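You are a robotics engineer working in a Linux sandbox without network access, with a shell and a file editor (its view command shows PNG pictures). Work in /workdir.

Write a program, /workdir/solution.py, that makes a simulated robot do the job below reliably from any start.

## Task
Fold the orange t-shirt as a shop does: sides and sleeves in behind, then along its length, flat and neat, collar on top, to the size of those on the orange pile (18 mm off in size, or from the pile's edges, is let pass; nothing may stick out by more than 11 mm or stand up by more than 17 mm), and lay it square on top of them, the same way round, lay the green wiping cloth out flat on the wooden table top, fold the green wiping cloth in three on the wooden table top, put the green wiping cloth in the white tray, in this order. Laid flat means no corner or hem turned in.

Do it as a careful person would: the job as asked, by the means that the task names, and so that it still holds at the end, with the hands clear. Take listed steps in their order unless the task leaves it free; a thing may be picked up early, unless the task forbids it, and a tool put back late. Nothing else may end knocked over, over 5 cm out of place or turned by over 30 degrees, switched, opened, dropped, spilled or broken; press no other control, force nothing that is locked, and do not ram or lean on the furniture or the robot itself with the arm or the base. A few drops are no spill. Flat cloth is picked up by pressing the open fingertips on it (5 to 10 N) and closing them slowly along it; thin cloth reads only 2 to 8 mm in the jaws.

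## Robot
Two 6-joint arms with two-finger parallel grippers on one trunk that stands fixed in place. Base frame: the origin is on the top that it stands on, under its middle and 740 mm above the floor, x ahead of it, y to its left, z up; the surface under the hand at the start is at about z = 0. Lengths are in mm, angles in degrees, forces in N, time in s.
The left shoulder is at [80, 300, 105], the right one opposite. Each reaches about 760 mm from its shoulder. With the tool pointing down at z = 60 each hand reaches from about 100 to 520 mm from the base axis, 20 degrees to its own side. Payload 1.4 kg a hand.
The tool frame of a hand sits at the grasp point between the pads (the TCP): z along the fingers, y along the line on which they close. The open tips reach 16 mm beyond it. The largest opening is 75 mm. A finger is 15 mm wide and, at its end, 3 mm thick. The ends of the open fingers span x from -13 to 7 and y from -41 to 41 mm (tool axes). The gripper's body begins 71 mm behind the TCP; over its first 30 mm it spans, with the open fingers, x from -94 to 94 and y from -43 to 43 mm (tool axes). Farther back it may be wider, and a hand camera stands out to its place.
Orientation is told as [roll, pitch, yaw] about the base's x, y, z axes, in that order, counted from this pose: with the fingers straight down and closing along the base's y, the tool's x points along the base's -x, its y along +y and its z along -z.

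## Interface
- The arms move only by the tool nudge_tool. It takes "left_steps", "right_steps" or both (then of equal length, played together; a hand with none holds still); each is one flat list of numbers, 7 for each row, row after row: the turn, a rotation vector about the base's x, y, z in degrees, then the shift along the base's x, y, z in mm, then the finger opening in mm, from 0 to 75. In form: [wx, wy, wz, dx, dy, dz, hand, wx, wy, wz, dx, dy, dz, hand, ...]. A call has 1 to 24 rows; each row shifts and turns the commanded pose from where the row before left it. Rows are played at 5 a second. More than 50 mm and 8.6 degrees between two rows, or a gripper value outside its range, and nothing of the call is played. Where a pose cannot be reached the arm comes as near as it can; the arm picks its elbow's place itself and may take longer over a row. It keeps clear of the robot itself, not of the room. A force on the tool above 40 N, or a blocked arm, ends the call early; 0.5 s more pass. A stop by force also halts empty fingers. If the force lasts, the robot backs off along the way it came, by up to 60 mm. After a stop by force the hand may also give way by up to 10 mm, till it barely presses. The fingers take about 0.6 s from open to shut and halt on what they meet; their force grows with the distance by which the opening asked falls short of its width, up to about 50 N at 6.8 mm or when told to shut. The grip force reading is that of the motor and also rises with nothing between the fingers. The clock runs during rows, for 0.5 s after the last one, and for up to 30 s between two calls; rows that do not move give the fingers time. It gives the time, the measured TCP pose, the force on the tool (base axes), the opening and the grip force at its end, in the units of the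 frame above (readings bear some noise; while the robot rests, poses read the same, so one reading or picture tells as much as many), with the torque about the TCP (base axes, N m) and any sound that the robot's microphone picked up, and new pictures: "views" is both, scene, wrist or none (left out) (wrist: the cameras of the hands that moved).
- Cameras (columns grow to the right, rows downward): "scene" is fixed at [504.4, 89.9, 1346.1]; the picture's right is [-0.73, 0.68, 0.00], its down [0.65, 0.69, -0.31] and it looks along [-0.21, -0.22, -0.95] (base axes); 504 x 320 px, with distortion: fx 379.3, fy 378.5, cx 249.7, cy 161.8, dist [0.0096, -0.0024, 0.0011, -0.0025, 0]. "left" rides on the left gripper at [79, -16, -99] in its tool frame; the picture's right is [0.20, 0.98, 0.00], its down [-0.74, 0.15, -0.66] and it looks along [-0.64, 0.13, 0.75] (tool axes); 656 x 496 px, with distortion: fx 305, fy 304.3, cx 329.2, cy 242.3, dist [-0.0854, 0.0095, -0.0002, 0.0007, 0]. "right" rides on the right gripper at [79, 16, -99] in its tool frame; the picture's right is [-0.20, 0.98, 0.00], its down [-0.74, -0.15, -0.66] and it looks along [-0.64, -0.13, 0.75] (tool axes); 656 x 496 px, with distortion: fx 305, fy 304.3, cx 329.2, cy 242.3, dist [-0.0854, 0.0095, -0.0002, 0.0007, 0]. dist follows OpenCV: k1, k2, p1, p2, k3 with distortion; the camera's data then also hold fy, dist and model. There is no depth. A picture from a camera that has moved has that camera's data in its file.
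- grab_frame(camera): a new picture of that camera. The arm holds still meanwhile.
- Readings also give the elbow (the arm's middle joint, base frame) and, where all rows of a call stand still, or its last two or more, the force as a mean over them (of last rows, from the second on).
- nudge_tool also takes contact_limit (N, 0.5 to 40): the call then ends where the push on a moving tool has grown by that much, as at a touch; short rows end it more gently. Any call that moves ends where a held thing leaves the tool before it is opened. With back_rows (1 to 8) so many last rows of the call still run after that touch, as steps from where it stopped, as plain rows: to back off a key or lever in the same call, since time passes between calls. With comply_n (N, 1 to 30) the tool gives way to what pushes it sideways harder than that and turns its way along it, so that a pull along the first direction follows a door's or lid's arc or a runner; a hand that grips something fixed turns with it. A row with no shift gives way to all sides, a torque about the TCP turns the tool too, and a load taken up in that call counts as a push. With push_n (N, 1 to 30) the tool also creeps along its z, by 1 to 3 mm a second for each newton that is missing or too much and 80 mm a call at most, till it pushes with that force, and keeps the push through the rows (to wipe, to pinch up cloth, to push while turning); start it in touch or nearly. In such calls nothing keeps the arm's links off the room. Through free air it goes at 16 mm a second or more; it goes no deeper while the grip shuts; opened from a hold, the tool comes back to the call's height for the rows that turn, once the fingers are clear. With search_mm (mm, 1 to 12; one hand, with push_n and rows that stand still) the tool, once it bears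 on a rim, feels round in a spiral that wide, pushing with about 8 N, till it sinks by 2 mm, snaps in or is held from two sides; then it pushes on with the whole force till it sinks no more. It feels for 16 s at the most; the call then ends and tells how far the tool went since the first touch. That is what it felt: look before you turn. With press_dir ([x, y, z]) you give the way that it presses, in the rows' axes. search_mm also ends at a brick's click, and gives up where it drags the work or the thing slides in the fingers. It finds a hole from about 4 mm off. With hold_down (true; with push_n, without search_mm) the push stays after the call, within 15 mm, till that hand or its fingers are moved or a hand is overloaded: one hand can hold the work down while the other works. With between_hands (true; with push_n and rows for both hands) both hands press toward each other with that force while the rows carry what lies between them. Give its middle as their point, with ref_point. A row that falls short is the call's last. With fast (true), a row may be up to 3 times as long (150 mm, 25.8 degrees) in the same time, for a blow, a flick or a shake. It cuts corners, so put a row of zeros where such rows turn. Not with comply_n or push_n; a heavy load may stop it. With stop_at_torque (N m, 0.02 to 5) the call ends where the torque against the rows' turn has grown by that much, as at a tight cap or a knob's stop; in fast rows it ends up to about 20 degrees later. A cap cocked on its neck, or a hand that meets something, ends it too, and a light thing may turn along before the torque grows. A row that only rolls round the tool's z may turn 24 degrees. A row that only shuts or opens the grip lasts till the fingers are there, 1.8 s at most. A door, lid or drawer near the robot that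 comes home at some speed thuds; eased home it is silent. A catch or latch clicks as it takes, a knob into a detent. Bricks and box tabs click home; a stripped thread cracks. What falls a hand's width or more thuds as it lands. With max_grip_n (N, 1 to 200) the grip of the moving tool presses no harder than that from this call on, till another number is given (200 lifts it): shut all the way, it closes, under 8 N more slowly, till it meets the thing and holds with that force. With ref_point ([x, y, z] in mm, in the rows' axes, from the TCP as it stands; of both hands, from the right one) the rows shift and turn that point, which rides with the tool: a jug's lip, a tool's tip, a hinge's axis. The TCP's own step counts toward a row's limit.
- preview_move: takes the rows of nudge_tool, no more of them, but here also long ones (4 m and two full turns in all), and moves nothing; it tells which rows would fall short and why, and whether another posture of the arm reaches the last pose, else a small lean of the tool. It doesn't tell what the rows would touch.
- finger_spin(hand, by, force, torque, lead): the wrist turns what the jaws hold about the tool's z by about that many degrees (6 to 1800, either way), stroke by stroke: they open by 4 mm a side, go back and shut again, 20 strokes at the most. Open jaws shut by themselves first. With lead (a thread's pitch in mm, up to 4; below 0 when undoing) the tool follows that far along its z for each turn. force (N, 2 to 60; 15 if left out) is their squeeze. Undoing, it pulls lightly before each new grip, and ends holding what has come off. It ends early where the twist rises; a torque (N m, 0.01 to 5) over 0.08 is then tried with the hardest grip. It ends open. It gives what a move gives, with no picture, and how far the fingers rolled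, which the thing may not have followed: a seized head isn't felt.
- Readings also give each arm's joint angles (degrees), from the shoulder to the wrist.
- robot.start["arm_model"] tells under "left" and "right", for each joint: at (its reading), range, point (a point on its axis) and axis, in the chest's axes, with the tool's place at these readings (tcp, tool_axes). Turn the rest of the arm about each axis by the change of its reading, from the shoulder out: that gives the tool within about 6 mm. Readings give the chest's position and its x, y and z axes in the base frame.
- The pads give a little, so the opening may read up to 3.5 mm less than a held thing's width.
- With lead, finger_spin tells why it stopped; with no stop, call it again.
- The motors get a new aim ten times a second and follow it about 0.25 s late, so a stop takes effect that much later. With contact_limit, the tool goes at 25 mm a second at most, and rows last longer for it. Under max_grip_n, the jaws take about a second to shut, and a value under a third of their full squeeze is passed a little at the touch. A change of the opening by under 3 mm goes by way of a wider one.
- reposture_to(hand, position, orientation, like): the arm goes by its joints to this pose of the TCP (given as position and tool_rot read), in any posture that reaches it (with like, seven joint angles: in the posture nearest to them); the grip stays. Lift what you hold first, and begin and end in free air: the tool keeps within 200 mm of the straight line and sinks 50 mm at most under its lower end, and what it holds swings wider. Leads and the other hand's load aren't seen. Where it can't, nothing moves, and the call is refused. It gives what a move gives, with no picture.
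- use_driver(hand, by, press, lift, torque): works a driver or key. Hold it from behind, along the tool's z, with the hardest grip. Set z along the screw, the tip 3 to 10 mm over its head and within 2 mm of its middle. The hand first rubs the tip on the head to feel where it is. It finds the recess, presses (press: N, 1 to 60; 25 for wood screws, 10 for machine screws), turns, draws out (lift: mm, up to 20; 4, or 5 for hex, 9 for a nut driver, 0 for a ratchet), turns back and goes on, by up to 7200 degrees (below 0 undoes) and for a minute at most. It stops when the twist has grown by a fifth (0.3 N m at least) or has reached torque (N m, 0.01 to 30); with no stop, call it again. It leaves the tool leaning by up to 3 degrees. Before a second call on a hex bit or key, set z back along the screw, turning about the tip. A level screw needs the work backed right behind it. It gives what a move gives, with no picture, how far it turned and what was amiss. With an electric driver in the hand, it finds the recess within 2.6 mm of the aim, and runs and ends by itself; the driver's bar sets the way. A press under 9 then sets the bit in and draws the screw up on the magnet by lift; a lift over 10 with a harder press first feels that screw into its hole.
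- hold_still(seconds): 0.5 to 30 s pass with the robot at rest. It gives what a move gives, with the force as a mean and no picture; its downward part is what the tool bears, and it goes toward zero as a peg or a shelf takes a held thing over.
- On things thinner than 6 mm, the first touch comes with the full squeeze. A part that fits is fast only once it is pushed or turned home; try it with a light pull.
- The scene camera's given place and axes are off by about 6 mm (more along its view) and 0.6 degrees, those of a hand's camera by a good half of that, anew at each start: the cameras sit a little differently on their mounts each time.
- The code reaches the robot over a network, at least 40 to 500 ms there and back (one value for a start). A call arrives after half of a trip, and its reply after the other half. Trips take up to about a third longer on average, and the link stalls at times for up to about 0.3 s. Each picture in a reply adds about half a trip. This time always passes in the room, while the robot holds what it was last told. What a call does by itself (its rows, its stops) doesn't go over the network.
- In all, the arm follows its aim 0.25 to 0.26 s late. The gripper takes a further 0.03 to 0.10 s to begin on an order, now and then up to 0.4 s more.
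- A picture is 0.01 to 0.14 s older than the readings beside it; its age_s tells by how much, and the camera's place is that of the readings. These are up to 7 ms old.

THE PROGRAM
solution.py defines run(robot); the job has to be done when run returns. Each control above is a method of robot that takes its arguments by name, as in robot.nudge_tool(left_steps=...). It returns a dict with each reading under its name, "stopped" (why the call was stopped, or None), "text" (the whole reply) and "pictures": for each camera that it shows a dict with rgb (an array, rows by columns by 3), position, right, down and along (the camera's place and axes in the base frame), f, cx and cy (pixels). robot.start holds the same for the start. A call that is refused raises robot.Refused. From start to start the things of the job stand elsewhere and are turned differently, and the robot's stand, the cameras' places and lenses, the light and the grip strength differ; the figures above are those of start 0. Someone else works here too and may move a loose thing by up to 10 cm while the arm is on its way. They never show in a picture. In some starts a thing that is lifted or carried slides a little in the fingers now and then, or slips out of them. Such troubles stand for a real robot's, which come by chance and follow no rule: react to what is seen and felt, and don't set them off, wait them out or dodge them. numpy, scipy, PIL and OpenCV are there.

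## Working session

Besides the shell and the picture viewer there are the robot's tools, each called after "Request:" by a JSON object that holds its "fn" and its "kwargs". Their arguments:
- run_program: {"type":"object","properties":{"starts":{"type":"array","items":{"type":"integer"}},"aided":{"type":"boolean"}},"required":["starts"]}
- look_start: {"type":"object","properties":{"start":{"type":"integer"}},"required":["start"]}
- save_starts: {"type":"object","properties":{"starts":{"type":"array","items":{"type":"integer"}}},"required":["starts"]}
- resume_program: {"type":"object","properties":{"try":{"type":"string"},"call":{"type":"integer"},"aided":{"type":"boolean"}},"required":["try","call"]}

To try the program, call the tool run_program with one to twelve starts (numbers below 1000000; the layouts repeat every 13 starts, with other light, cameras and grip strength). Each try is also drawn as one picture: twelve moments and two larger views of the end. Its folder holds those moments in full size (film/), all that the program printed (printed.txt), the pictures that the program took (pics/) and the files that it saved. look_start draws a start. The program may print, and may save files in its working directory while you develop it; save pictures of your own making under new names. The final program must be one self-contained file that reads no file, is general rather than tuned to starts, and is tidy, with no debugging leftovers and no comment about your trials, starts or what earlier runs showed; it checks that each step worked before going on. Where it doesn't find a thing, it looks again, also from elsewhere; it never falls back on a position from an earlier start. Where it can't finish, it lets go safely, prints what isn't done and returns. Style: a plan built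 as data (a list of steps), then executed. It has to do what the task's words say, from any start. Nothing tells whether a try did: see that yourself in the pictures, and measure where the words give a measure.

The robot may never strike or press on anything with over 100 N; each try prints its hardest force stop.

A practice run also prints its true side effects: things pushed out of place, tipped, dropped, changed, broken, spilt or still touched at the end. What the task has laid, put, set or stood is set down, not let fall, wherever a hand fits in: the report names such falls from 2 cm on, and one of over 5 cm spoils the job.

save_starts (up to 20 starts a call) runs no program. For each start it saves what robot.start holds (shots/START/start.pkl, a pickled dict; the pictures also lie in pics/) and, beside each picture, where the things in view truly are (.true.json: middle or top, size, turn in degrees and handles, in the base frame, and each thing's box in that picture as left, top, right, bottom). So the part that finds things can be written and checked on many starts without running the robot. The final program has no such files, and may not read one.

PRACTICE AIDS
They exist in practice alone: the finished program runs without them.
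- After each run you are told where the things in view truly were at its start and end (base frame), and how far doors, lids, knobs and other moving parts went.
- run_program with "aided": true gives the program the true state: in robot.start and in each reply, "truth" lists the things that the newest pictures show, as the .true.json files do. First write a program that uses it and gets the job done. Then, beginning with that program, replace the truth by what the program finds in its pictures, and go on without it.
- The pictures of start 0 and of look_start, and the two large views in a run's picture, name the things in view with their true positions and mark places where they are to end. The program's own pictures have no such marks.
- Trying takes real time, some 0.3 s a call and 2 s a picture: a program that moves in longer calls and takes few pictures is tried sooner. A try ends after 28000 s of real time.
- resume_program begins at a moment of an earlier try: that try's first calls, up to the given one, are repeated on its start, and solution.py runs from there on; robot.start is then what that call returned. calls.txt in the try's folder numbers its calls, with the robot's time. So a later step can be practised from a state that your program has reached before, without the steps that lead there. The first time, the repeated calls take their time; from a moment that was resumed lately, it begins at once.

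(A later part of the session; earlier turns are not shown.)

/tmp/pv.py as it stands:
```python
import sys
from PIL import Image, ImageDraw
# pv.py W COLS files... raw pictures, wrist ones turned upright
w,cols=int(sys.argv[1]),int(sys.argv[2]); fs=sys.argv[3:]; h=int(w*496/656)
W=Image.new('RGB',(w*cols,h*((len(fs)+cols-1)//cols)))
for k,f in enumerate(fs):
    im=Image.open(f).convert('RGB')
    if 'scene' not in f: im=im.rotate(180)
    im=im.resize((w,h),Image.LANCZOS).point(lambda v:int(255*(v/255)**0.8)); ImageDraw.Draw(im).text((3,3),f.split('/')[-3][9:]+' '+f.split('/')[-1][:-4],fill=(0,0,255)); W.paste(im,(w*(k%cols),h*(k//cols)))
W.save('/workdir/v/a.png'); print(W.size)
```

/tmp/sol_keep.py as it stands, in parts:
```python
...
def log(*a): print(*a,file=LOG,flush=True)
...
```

View /workdir/v/a.png

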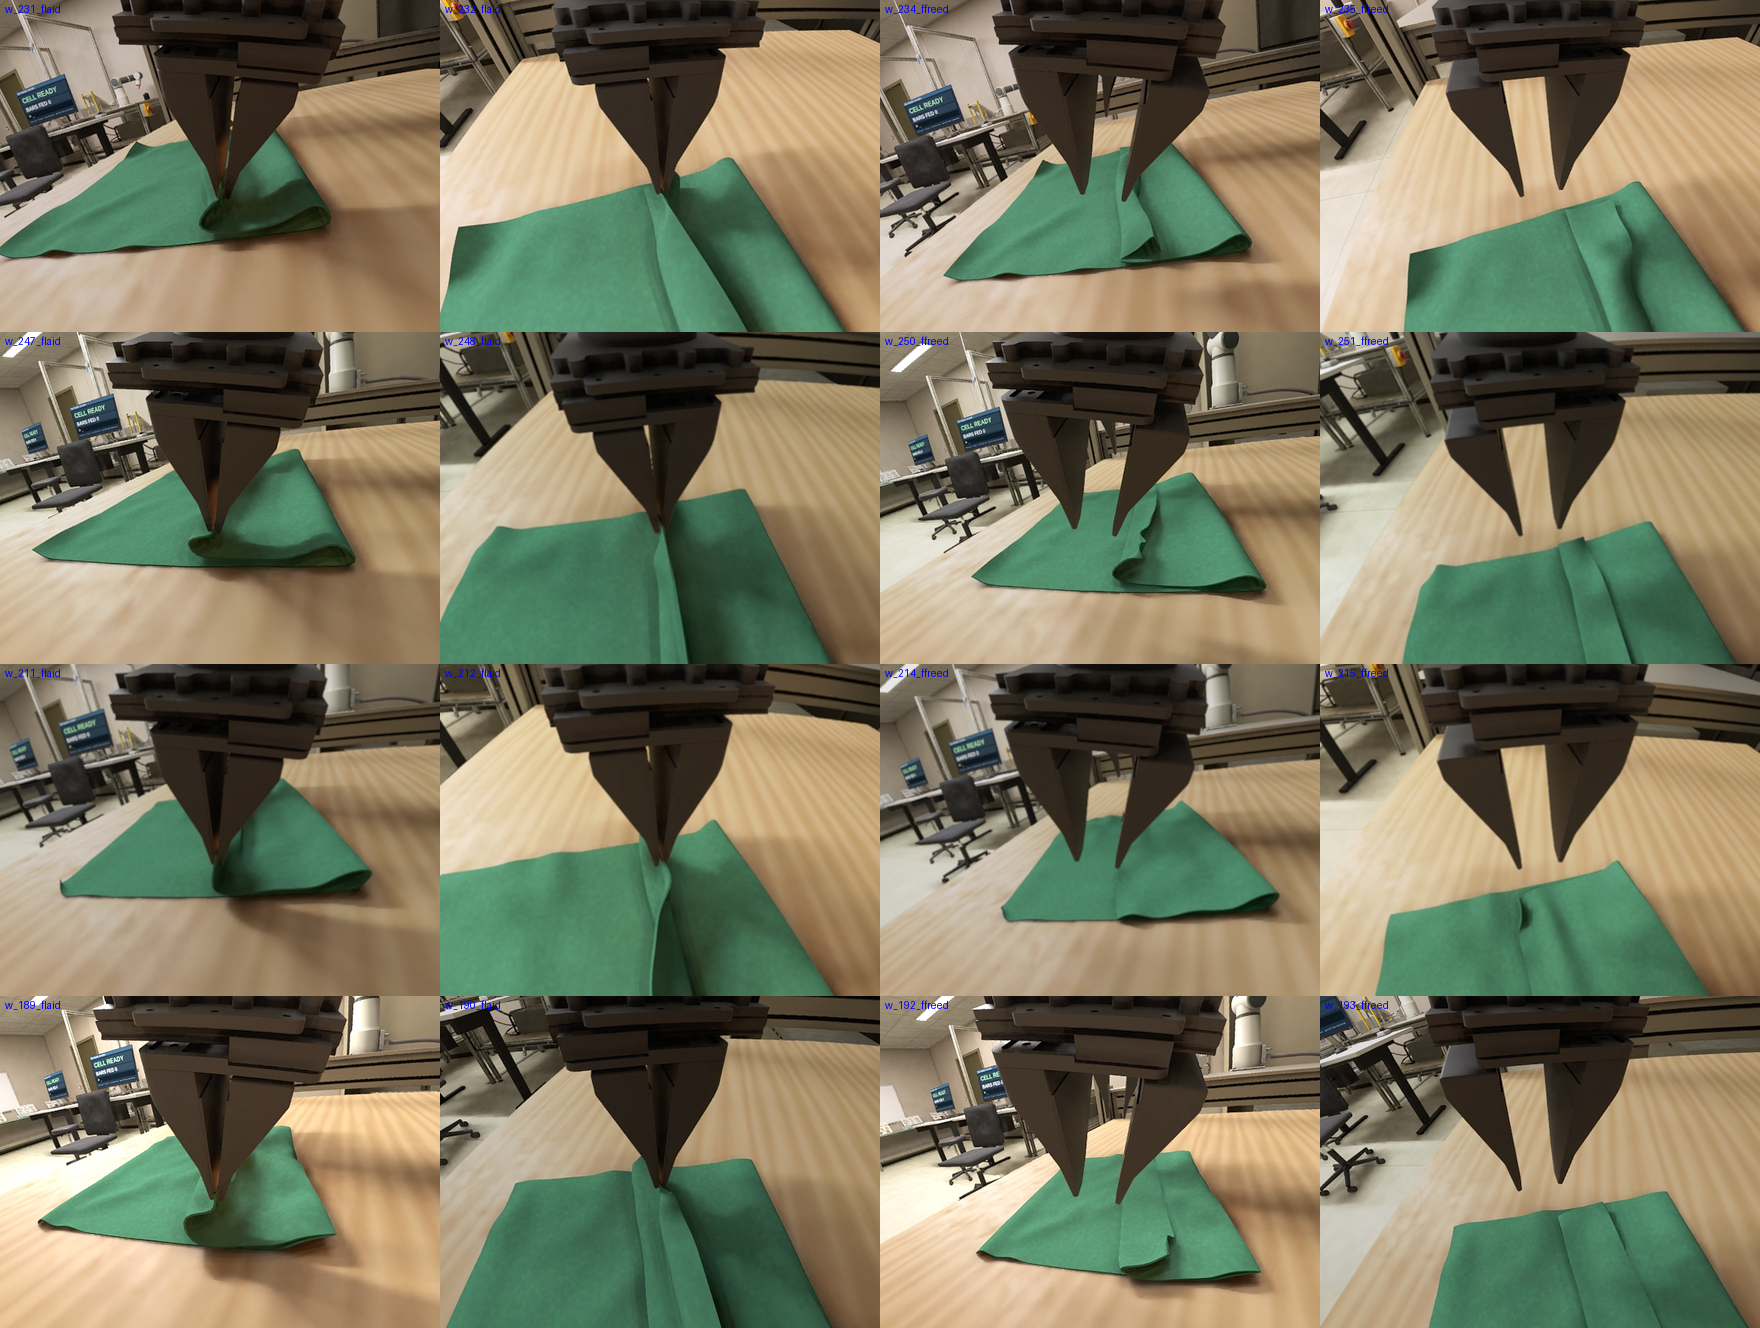

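```bash
cd /workdir; R=runs/026_start; python3 /tmp/pv.py 400 4 ${R}0/w_25[0134]_f*.png ${R}17/w_39[3467]_f*.png ${R}24/w_2{37,38,40,41}_f*.png ${R}16/w_{299,300,302,303}_f*.png ${R}22/w_42[679]_f*.png ${R}22/w_430_f*.png; for s in 0 14 17 18 33 22 23 24 16; do awk -v s=$s '/STEP fold the green/{f=1; printf "\n%s %s ", s,$6} f&&/^radii/{printf "%s ",$0} f&&/^lay slant/{printf "%s ",$0} f&&/ (carry|settled) /{l=$0} f&&/ free /&&l{gsub(/rot\[[^]]*\]|F\[[^]]*\]/,"",l); printf "\n     %s", l; f=0; l=""}' ${R}$s/log.txt; done | cut -c1-200
```

```text
0 near lay slant 0 width 174 {'left': array([-87.,   0.]), 'right': array([-84.,  -2.])} radii {'left': 77, 'right': 94} 
     230 settled  t=355.7 |l [ 450.4 -166.5   30.2] err[-2.4 -0.8  6.3]   w2.8 |r [ 495.8 -343.8   30.4] err[ 1.6 -0.1  6.4]   w1.9 
0 far lay slant 0 width 175 {'left': array([-56., -38.]), 'right': array([-87.,  -6.])} radii {'left': 89, 'right': 79} 
     249 carry    t=380.7 |l [ 298.7 -162.4   30.6] err[ 2.2 -4.4  8.6]   w2.1 |r [ 306.6 -334.6   26.6] err[-0.1  5.   4.6]   w2.4 
14 near lay slant 0 width 181 {'left': array([-88.,  10.]), 'right': array([-84.,   6.])} radii {'left': 93, 'right': 94} 
     246 settled  t=408.4 |l [ 457.6 -164.    29.5] err[-0.9 -5.3  5.6]   w2.3 |r [ 496.9 -343.8   28.3] err[1.9 0.4 4.3]   w2.1 
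14 far lay slant 0 width 183 {'left': array([-55., -32.]), 'right': array([-86.,  -2.])} radii {'left': 94, 'right': 85} 
     265 carry    t=434.7 |l [ 272.4 -166.8   27.7] err[ 2.9 -3.9  5.7]   w2.1 |r [ 297.7 -349.2   26.4] err[0.9 1.7 4.4]   w2.4 
17 near lay slant 0 width 194 {'left': array([-87.,  -0.]), 'right': array([-82.,  -5.])} radii {'left': 76, 'right': 90} 
     372 settled  t=595.0 |l [ 425.7 -167.2   28.4] err[-0.7 -4.   4.7]   w8.6 |r [ 460.5 -359.2   28.2] err[-1.6  3.4  4.4]   w2.7 
17 far lay slant 0 width 187 {'left': array([-65., -23.]), 'right': array([-87.,  -1.])} radii {'left': 89, 'right': 89} 
     392 settled  t=620.9 |l [ 274.3 -159.9   21.3] err[ 0.7 -3.6 -0.6]   w2.6 |r [ 283.5 -350.6   23.1] err[-1.4 -0.1  1.2]   w1.9 
18 near lay slant 0 width 204 {'left': array([-78.,  -1.]), 'right': array([-71.,  -8.])} radii {'left': 89, 'right': 83} 
     221 settled  t=366.9 |l [ 449.7 -147.2   14. ] err[-4.2 -3.5 -9.7]   w2.0 |r [ 474.3 -352.6   31.6] err[-0.4  1.7  7.9]   w2.7 
18 far lay slant 0 width 195 {'left': array([-77.,  -4.]), 'right': array([-86.,   5.])} radii {'left': 81, 'right': 86} 
     241 settled  t=393.3 |l [ 268.  -152.4   15.9] err[ 3.1 -1.3 -6. ]   w2.2 |r [ 288.6 -350.6   25. ] err[-3.9  1.2  3.2]   w1.6 
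18 near lay slant 0 width 210 {'left': array([-78.,  -1.]), 'right': array([-73.,  -6.])} radii {'left': 92, 'right': 90} 
33 near lay slant 0 width 195 {'left': array([-78.,   7.]), 'right': array([-74.,   3.])} radii {'left': 81, 'right': 87} 
     188 settled  t=296.7 |l [ 429.5 -144.8   29.2] err[-0.4 -2.5  5.6]   w2.3 |r [ 503.2 -330.3   30.9] err[0.5 2.6 7.3]   w1.8 
33 far lay slant 0 width 202 {'left': array([-76.,  -4.]), 'right': array([-84.,   4.])} radii {'left': 81, 'right': 78} 
     209 carry    t=323.7 |l [ 267.3 -149.1   14.4] err[ 2.7 -6.4 -7.4]   w2.3 |r [ 307.  -344.9   24.9] err[-0.6  3.4  3.1]   w2.4 
22 near lay slant 0 width 181 {'left': array([-88.,   5.]), 'right': array([-77.,  -7.])} radii {'left': 93, 'right': 94} 
     214 settled  t=347.0 |l [ 449.1 -176.    30.4] err[-1.5 -3.3  6.4]   w2.8 |r [ 469.3 -362.9   31.1] err[ 2.6 -2.   7.1]   w2.2 
22 far lay slant 0 width 148 {'left': array([-58., -42.]), 'right': array([-92.,  -7.])} radii {'left': 97, 'right': 90} 
     255 carry    t=413.3 |l [ 263.7 -182.5   27. ] err[ 1.4 -4.1  5.2]   w1.8 |r [ 248.6 -332.8   25.9] err[-0.9  0.6  4.1]   w2.5 
22 near lay slant 0 width 174 {'left': array([-87.,   1.]), 'right': array([-72., -14.])} radii {'left': 83, 'right': 95} 
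     404 settled  t=651.6 |l [ 424.7 -155.3   30.2] err[-2.2 -7.2  6.9]   w2.3 |r [ 459.5 -326.1   25.7] err[-5.6  1.4  2.4]   w1.6 
22 far lay slant 0 width 180 {'left': array([-35., -65.]), 'right': array([-100.,   -0.])} radii {'left': 104, 'right': 94} 
     425 settled  t=681.1 |l [ 272.6 -146.5   19.6] err[  3.4 -11.9  -1.8]   w1.8 |r [ 259.5 -317.2   22.7] err[-8.9  4.5  1.4]   w2.9 
23 near lay slant 0 width 201 {'left': array([-80.,  -1.]), 'right': array([-74.,  -6.])} radii {'left': 87, 'right': 89} 
     234 settled  t=379.3 |l [ 427.  -135.5   30.5] err[-0.6 -3.   7.2]   w2.7 |r [ 464.9 -336.5   24.7] err[1.7 2.4 1.4]   w2.3 
23 far lay slant 0 width 203 {'left': array([-76.,  -5.]), 'right': array([-84.,   3.])} radii {'left': 81, 'right': 85} 
     253 carry    t=404.0 |l [ 261.8 -124.4   19.7] err[ 1.6 -2.4 -1.7]   w1.9 |r [ 286.5 -329.    25.4] err[0.9 2.4 4. ]   w2.0 
23 near lay slant 0 width 200 {'left': array([-80.,  -0.]), 'right': array([-75.,  -5.])} radii {'left': 86, 'right': 87} 
     482 settled  t=749.0 |l [ 422.1 -134.7   29.2] err[ 0.1 -1.3  6. ]   w2.7 |r [ 452.  -334.2   18.4] err[-0.2  4.8 -4.8]   w2.8 
23 far 
24 near lay slant 0 width 211 {'left': array([-81.,   3.]), 'right': array([-76.,  -2.])} radii {'left': 91, 'right': 86} 
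     210 settled  t=364.9 |l [ 439.9 -128.    26. ] err[ 0.3 -4.2  2.7]   w1.7 |r [ 471.1 -339.7   30. ] err[1.1 1.4 6.6]   w1.9 
24 far lay slant 0 width 199 {'left': array([-55., -34.]), 'right': array([-86.,  -3.])} radii {'left': 94, 'right': 85} 
     236 carry    t=405.3 |l [ 263.6 -130.6   13.6] err[ 1.  -1.8 -7.9]   w2.7 |r [ 283.4 -333.2   25.2] err[0.2 0.8 3.8]   w1.7 
16 near lay slant 0 width 199 {'left': array([-80.,  42.]), 'right': array([-77.,  -6.])} radii {'left': 89, 'right': 93} 
     279 settled  t=449.8 |l [ 440.2 -152.9   31.7] err[-0.7 -5.9  8.1]   w1.5 |r [ 468.2 -348.5   29.6] err[-2.4  3.6  5.9]   w2.0 
16 far lay slant 0 width 199 {'left': array([-13., -72.]), 'right': array([-84.,  -1.])} radii {'left': 97, 'right': 92} 
     299 settled  t=478.8 |l [ 263.4 -132.    21.7] err[ 6.3 -4.3  0.3]   w2.1 |r [ 288.2 -329.8   23.4] err[-1.2  2.4  2. ]   w1.7 
16 near lay slant 0 width 201 {'left': array([-87.,  44.]), 'right': array([-86.,  -2.])} radii {'left': 77, 'right': 84} 
     386 settled  t=616.6 |l [ 433.3 -154.6   28.2] err[-3.4 -2.3  4.6]   w3.1 |r [ 452.1 -359.6   24.4] err[1.9 1.4 0.7]   w2.2 
16 far lay slant 0 width 201 {'left': array([-24., -67.]), 'right': array([-87.,  -4.])} radii {'left': 100, 'right': 93} 
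     406 settled  t=650.6 |l [ 267.7 -132.    18.9] err[ 3.2 -2.7 -2.6]   w1.6 |r [ 277.1 -337.8   24.3] err[-0.  -0.3  2.8]   w1.6 Traceback (most recent call last):
  File "/tmp/pv.py", line 7, in <module>
    im=Image.open(f).convert('RGB')
       ~~~~~~~~~~^^^
    fp = builtins.open(filename, "rb")
FileNotFoundError: [Errno 2] No such file or directory: 'runs/026_start16/w_299_f*.png'
```

View /workdir/v/a.png

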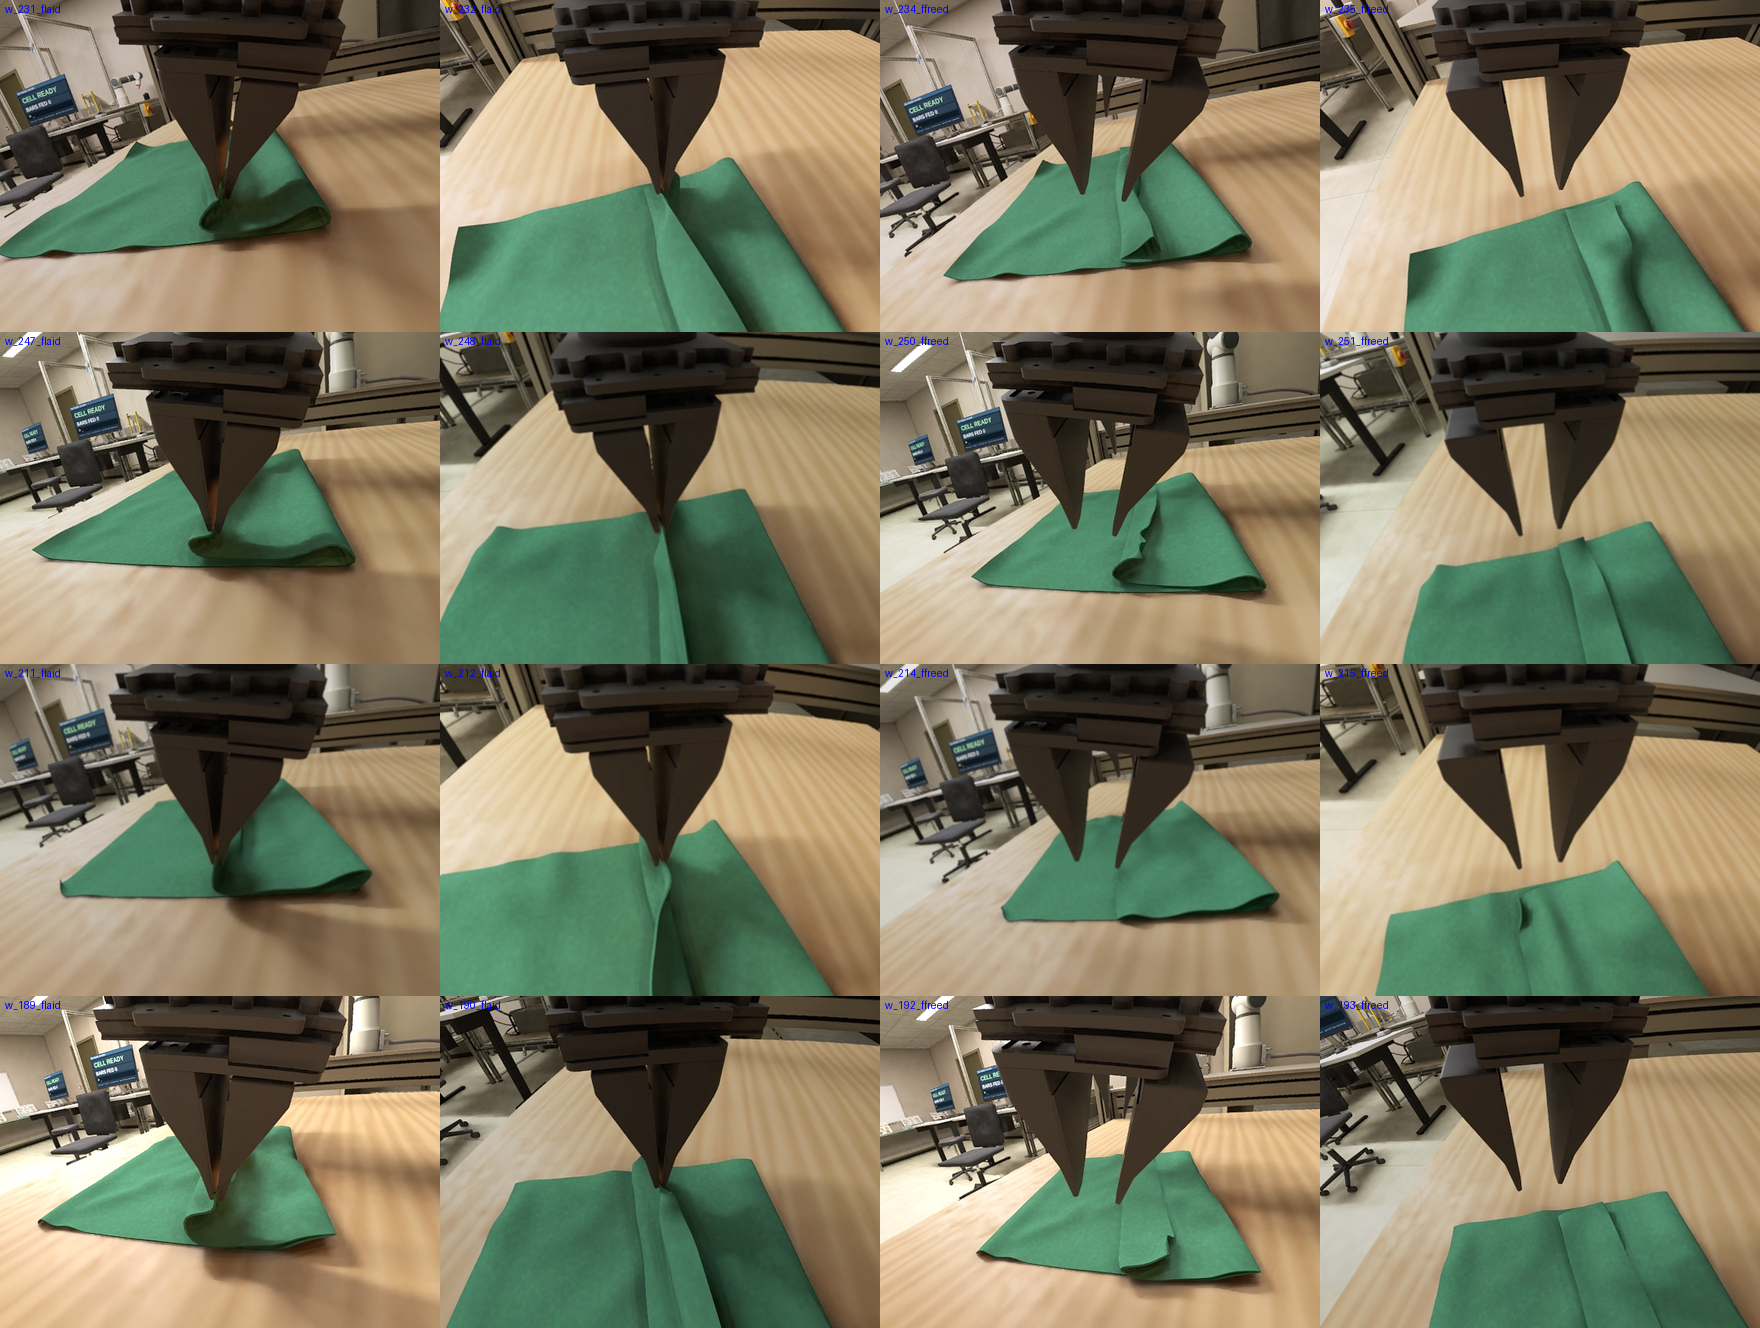

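```bash
cd /workdir; ls runs | cut -c1-3 | uniq | tail -8 | tr '\n' ' '; for r in 024 025; do for d in runs/${r}_start*; do echo $d $(grep -m1 -E "STEP fold the green" $d/log.txt | sed 's/STEP fold the green cloth//') $(grep -m1 -A8 -E "STEP fold the green" $d/log.txt | grep held | grep -oE " w[0-9.]+" | tr '\n' ' '); done; done; cat src/e17.py
```

```text
019 020 021 022 023 024 025 026 runs/024_start0
runs/024_start1 in three call 72 t 120.9 w2.3 w2.2
runs/024_start10
runs/024_start11 in three call 293 t 507.9 w2.0 w2.5
runs/024_start2
runs/024_start3
runs/024_start4 in three call 100 t 175.3 w3.2 w1.7
runs/024_start5 in three call 103 t 173.2 w2.3 w2.8
runs/024_start6 in three call 231 t 389.1 w2.7 w2.9
runs/024_start7 in three call 109 t 174.7 w3.4 w2.3
runs/024_start8
runs/024_start9 in three call 83 t 145.2 w1.7 w2.8
runs/025_start7 's near third in call 2 t 176.0 w1.8 w2.1


def run(robot):
    global SEE
    if robot.start['clock']>0:
        robot.start['pictures']={c:robot.grab_frame(camera=c)['pictures'][c] for c in ('scene','left','right')}
    rig=begin(robot); n=which(robot); job=Job(); BUDGET[0]=1150
    plan=PLAN[6:]
    if robot.start['clock']>0:
        job.pile.pose=np.array({7:(574,187,4),9:(502,145,9),1:(523,164,10)}[n],float); rig.obstacles[job.pile]=PILE_TOP+40; job.green_at=job.mat.origin; PHASE[0]='green'
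        #RESUME
        log('ROUND',0,G); log('LEFT',[s.aim for s in execute(plan[1:5],rig,job)]); rig.park(); rig.look('scene')
        rig.travel({'right':rig.pose('right',(300,-230),130,10,75,lean=20)}); wrist(rig,'right','fend')
        return
    W=[{}]
    find_shirt(rig,job,3); dump(rig); rig.obstacles[job.pile]=PILE_TOP+40
    greens(rig,job,plan,[W[n%len(W)]])
```

```bash
cd /workdir; R=runs/026_start; python3 /tmp/pv.py 400 4 ${R}0/w_25[0134]_f*.png ${R}17/w_39[3467]_f*.png ${R}24/w_2{37,38,40,41}_f*.png ${R}16/w_30[0134]_f*.png ${R}22/w_42[679]_f*.png ${R}22/w_430_f*.png
```

```text
(1600, 1510)
```

View /workdir/v/a.png

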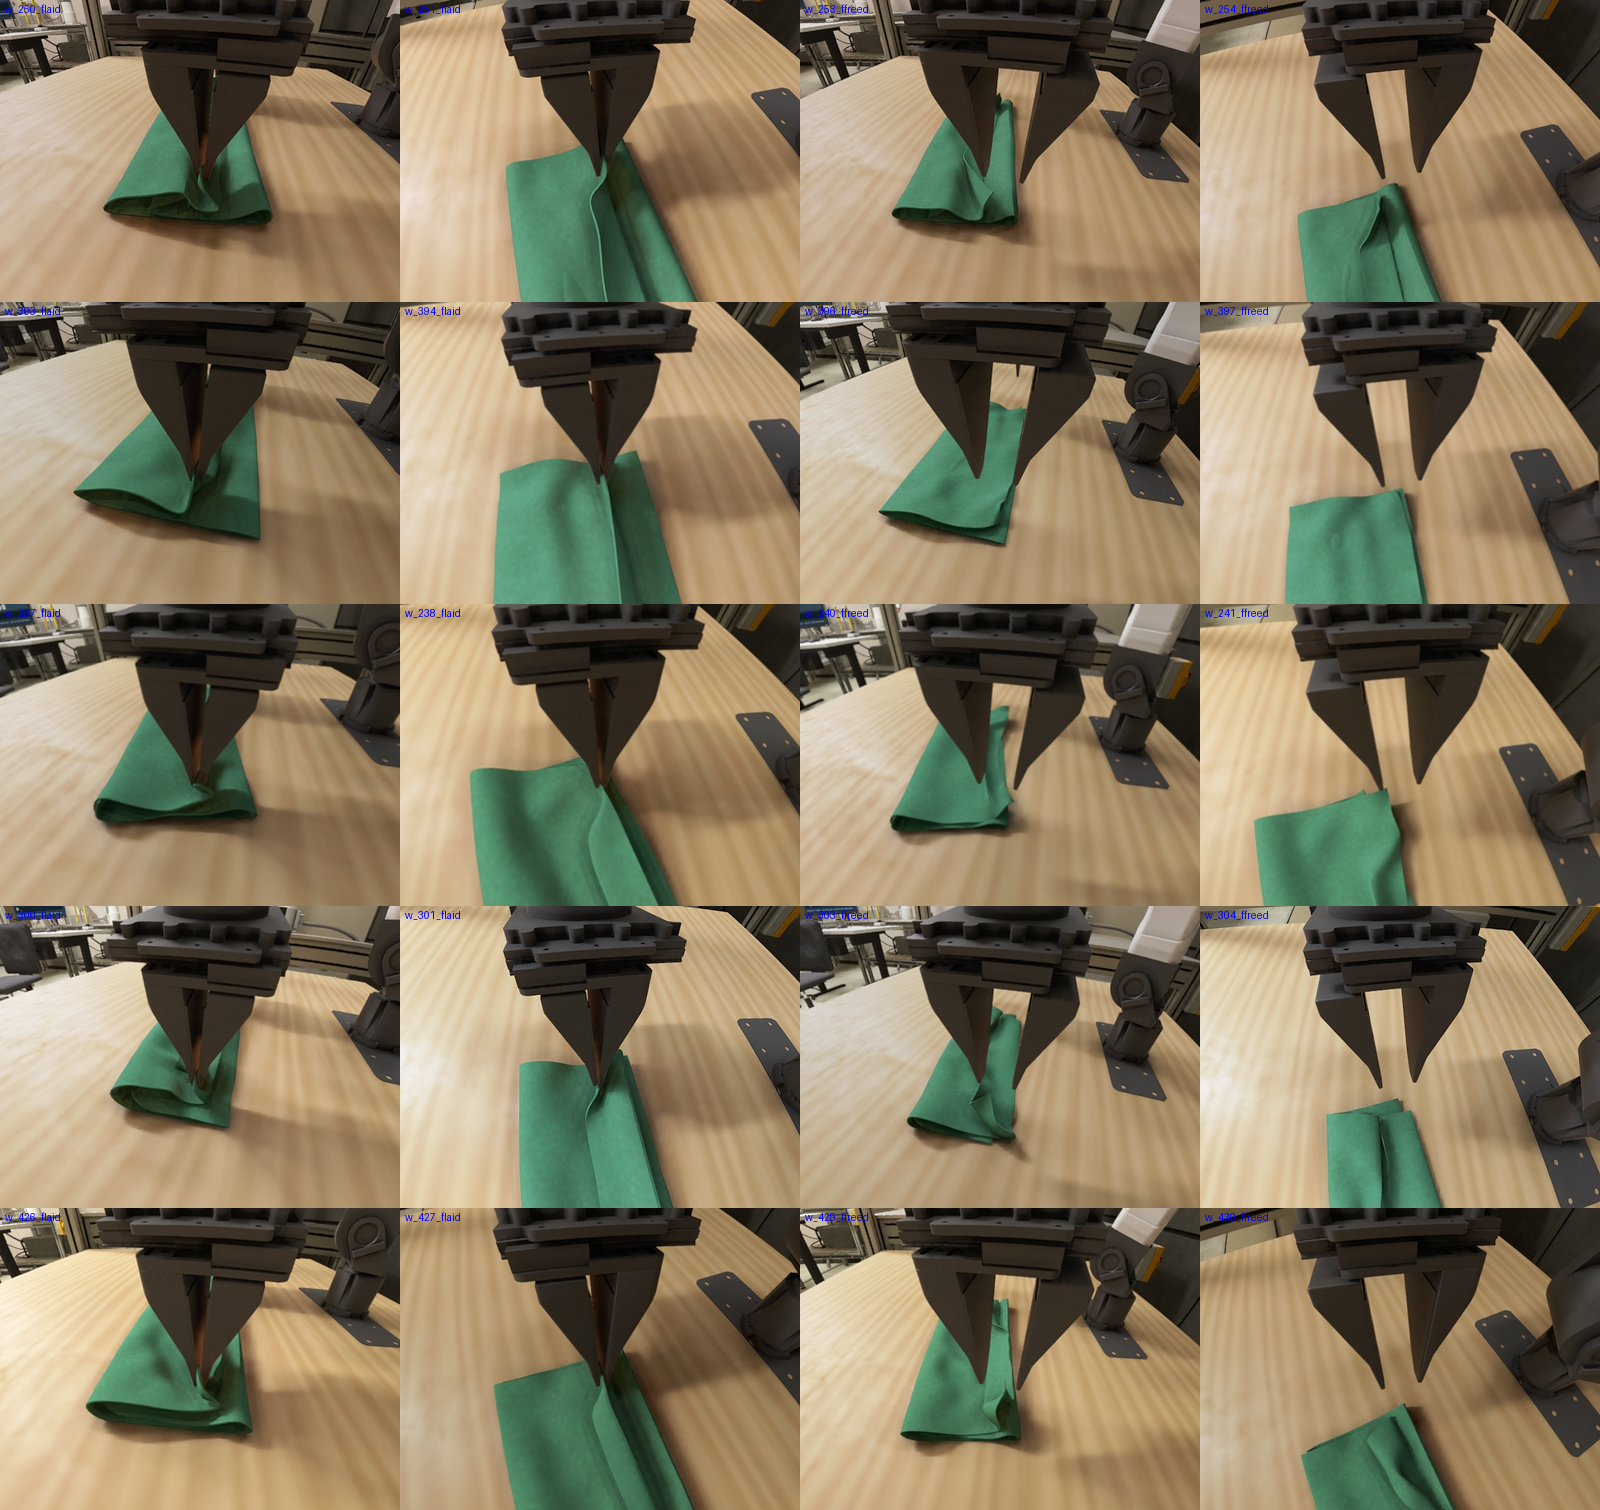

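```bash
cd /workdir; cat > /tmp/an/cz.py <<'E'
import re,sys,numpy as np
run=sys.argv[1]
for s in sys.argv[2:]:
    D={'l':[],'r':[]}; ph=0
    for l in open(f'/workdir/runs/{run}_start{s}/log.txt'):
        if l.startswith('ROUND'): ph=1
        if ' shut  ' in l:
            for m in re.finditer(r'\|([lr]) \[([^]]*)\] err\[([^]]*)\] rot\[[^]]*\] F\[([^]]*)\] w([\d.]+)',l):
                p=np.array(m.group(2).split(),float); F=np.array(m.group(4).split(),float); e=np.array(m.group(3).split(),float)
                r=np.hypot(p[0]-60,p[1]-(300 if m.group(1)=='l' else -300))
                D[m.group(1)].append((r,p[2],F[2],ph,float(m.group(5)),e[2]))
    for k,v in D.items():
        v=np.array(v); A=np.c_[np.ones(len(v)),(v[:,0]/600)**2]; res=v[:,1]-(2+6*A[:,1])
        sh=v[v[:,3]==0]
        g=v[:,3]==1
        print(s,k,'green res mean %.1f sd %.1f'%(res[g].mean(),res[g].std()),'F %.1f'%v[g,2].mean(),'miss %d/%d'%((v[g,4]<1.4).sum(),g.sum()),'| shirt',' '.join('%d:%.0f'%(a[0],a[1]-2-6*(a[0]/600)**2) for a in sh), '| bins',[round(res[g&(v[:,0]>a)&(v[:,0]<=b)].mean()) if (g&(v[:,0]>a)&(v[:,0]<=b)).any() else None for a,b in ((0,300),(300,420),(420,520),(520,570),(570,800))])
E
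python3 /tmp/an/cz.py 026 0 2 14 16 17 18 32 33 21 22 23 24
```

```text
0 l green res mean 8.9 sd 3.6 F 8.8 miss 0/16 | shirt 504:8 536:10 547:10 | bins [3, None, 6, 8, 13]
0 r green res mean -3.0 sd 3.3 F 4.4 miss 0/19 | shirt 415:-3 314:-1 209:-0 353:-1 | bins [-1, -4, None, None, None]
2 l green res mean 9.0 sd 3.9 F 9.1 miss 0/14 | shirt 545:7 522:9 | bins [None, None, 5, 7, 13]
2 r green res mean -5.1 sd 3.4 F 4.3 miss 3/24 | shirt 408:-3 344:-0 212:1 342:-5 | bins [-3, -5, -7, -11, -10]
14 l green res mean 8.6 sd 2.4 F 8.6 miss 1/13 | shirt 527:10 511:12 | bins [4, None, 7, 8, 11]
14 r green res mean -1.4 sd 3.2 F 6.3 miss 0/15 | shirt 412:-2 346:-2 216:1 348:4 360:3 | bins [1, -3, -5, None, None]
16 l green res mean 3.3 sd 2.0 F 6.5 miss 1/13 | shirt 492:4 527:3 | bins [None, None, 4, 3, 3]
16 r green res mean -0.2 sd 2.4 F 7.0 miss 4/19 | shirt 384:-0 318:-2 178:-0 342:3 348:3 | bins [-1, 0, None, None, None]
17 l green res mean 4.6 sd 2.5 F 7.5 miss 1/13 | shirt 521:3 510:8 | bins [3, None, 2, 4, 7]
17 r green res mean -0.8 sd 3.0 F 7.0 miss 1/19 | shirt 418:-1 354:-2 224:-0 339:1 346:2 354:1 | bins [0, -1, -3, None, 0]
18 l green res mean 1.2 sd 3.0 F 7.3 miss 0/13 | shirt 517:5 504:8 | bins [3, None, 0, 1, 4]
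18 r green res mean 0.1 sd 2.9 F 6.0 miss 1/21 | shirt 419:-2 355:-3 216:-0 349:4 | bins [0, 1, 0, None, None]
32 l green res mean -4.1 sd 1.6 F 5.9 miss 5/12 | shirt 507:-6 483:-7 488:-9 472:-3 494:-7 480:-5 503:-8 | bins [None, None, -4, -4, -5]
32 r green res mean -1.2 sd 2.0 F 6.9 miss 2/16 | shirt 420:-2 356:-2 224:-1 345:0 357:1 344:2 361:-1 354:1 373:-1 | bins [0, -2, -1, None, -1]
33 l green res mean 1.3 sd 1.2 F 6.8 miss 0/11 | shirt 521:2 524:4 531:4 | bins [4, None, 3, 1, 2]
33 r green res mean -3.4 sd 3.2 F 5.3 miss 3/22 | shirt 410:-1 344:-1 215:2 357:2 | bins [-2, -3, -8, None, None]
21 l green res mean 7.6 sd 1.9 F 8.3 miss 2/9 | shirt 505:6 514:10 | bins [None, None, None, 6, 10]
21 r green res mean -1.6 sd 2.5 F 6.7 miss 2/15 | shirt 399:-0 302:-1 186:1 336:3 | bins [-1, -3, -3, None, None]
22 l green res mean 7.4 sd 3.5 F 8.5 miss 0/15 | shirt 524:9 521:13 | bins [3, None, 5, 8, 12]
22 r green res mean -3.0 sd 3.5 F 4.2 miss 1/18 | shirt 377:-2 306:-1 181:-0 340:-2 | bins [-2, -4, -8, None, None]
23 l green res mean 0.9 sd 2.2 F 6.9 miss 1/16 | shirt 517:-0 504:2 | bins [3, None, 1, 0, 2]
23 r green res mean -2.3 sd 2.2 F 6.2 miss 0/21 | shirt 420:-3 350:-2 219:-1 345:2 | bins [-1, -3, -2, None, None]
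24 l green res mean -1.3 sd 3.1 F 6.2 miss 2/13 | shirt 504:-2 478:1 491:2 | bins [3, None, -1, -2, -1]
24 r green res mean -0.9 sd 1.9 F 7.0 miss 1/18 | shirt 420:0 355:-4 216:-1 348:5 360:5 | bins [0, -2, -2, None, None]
```

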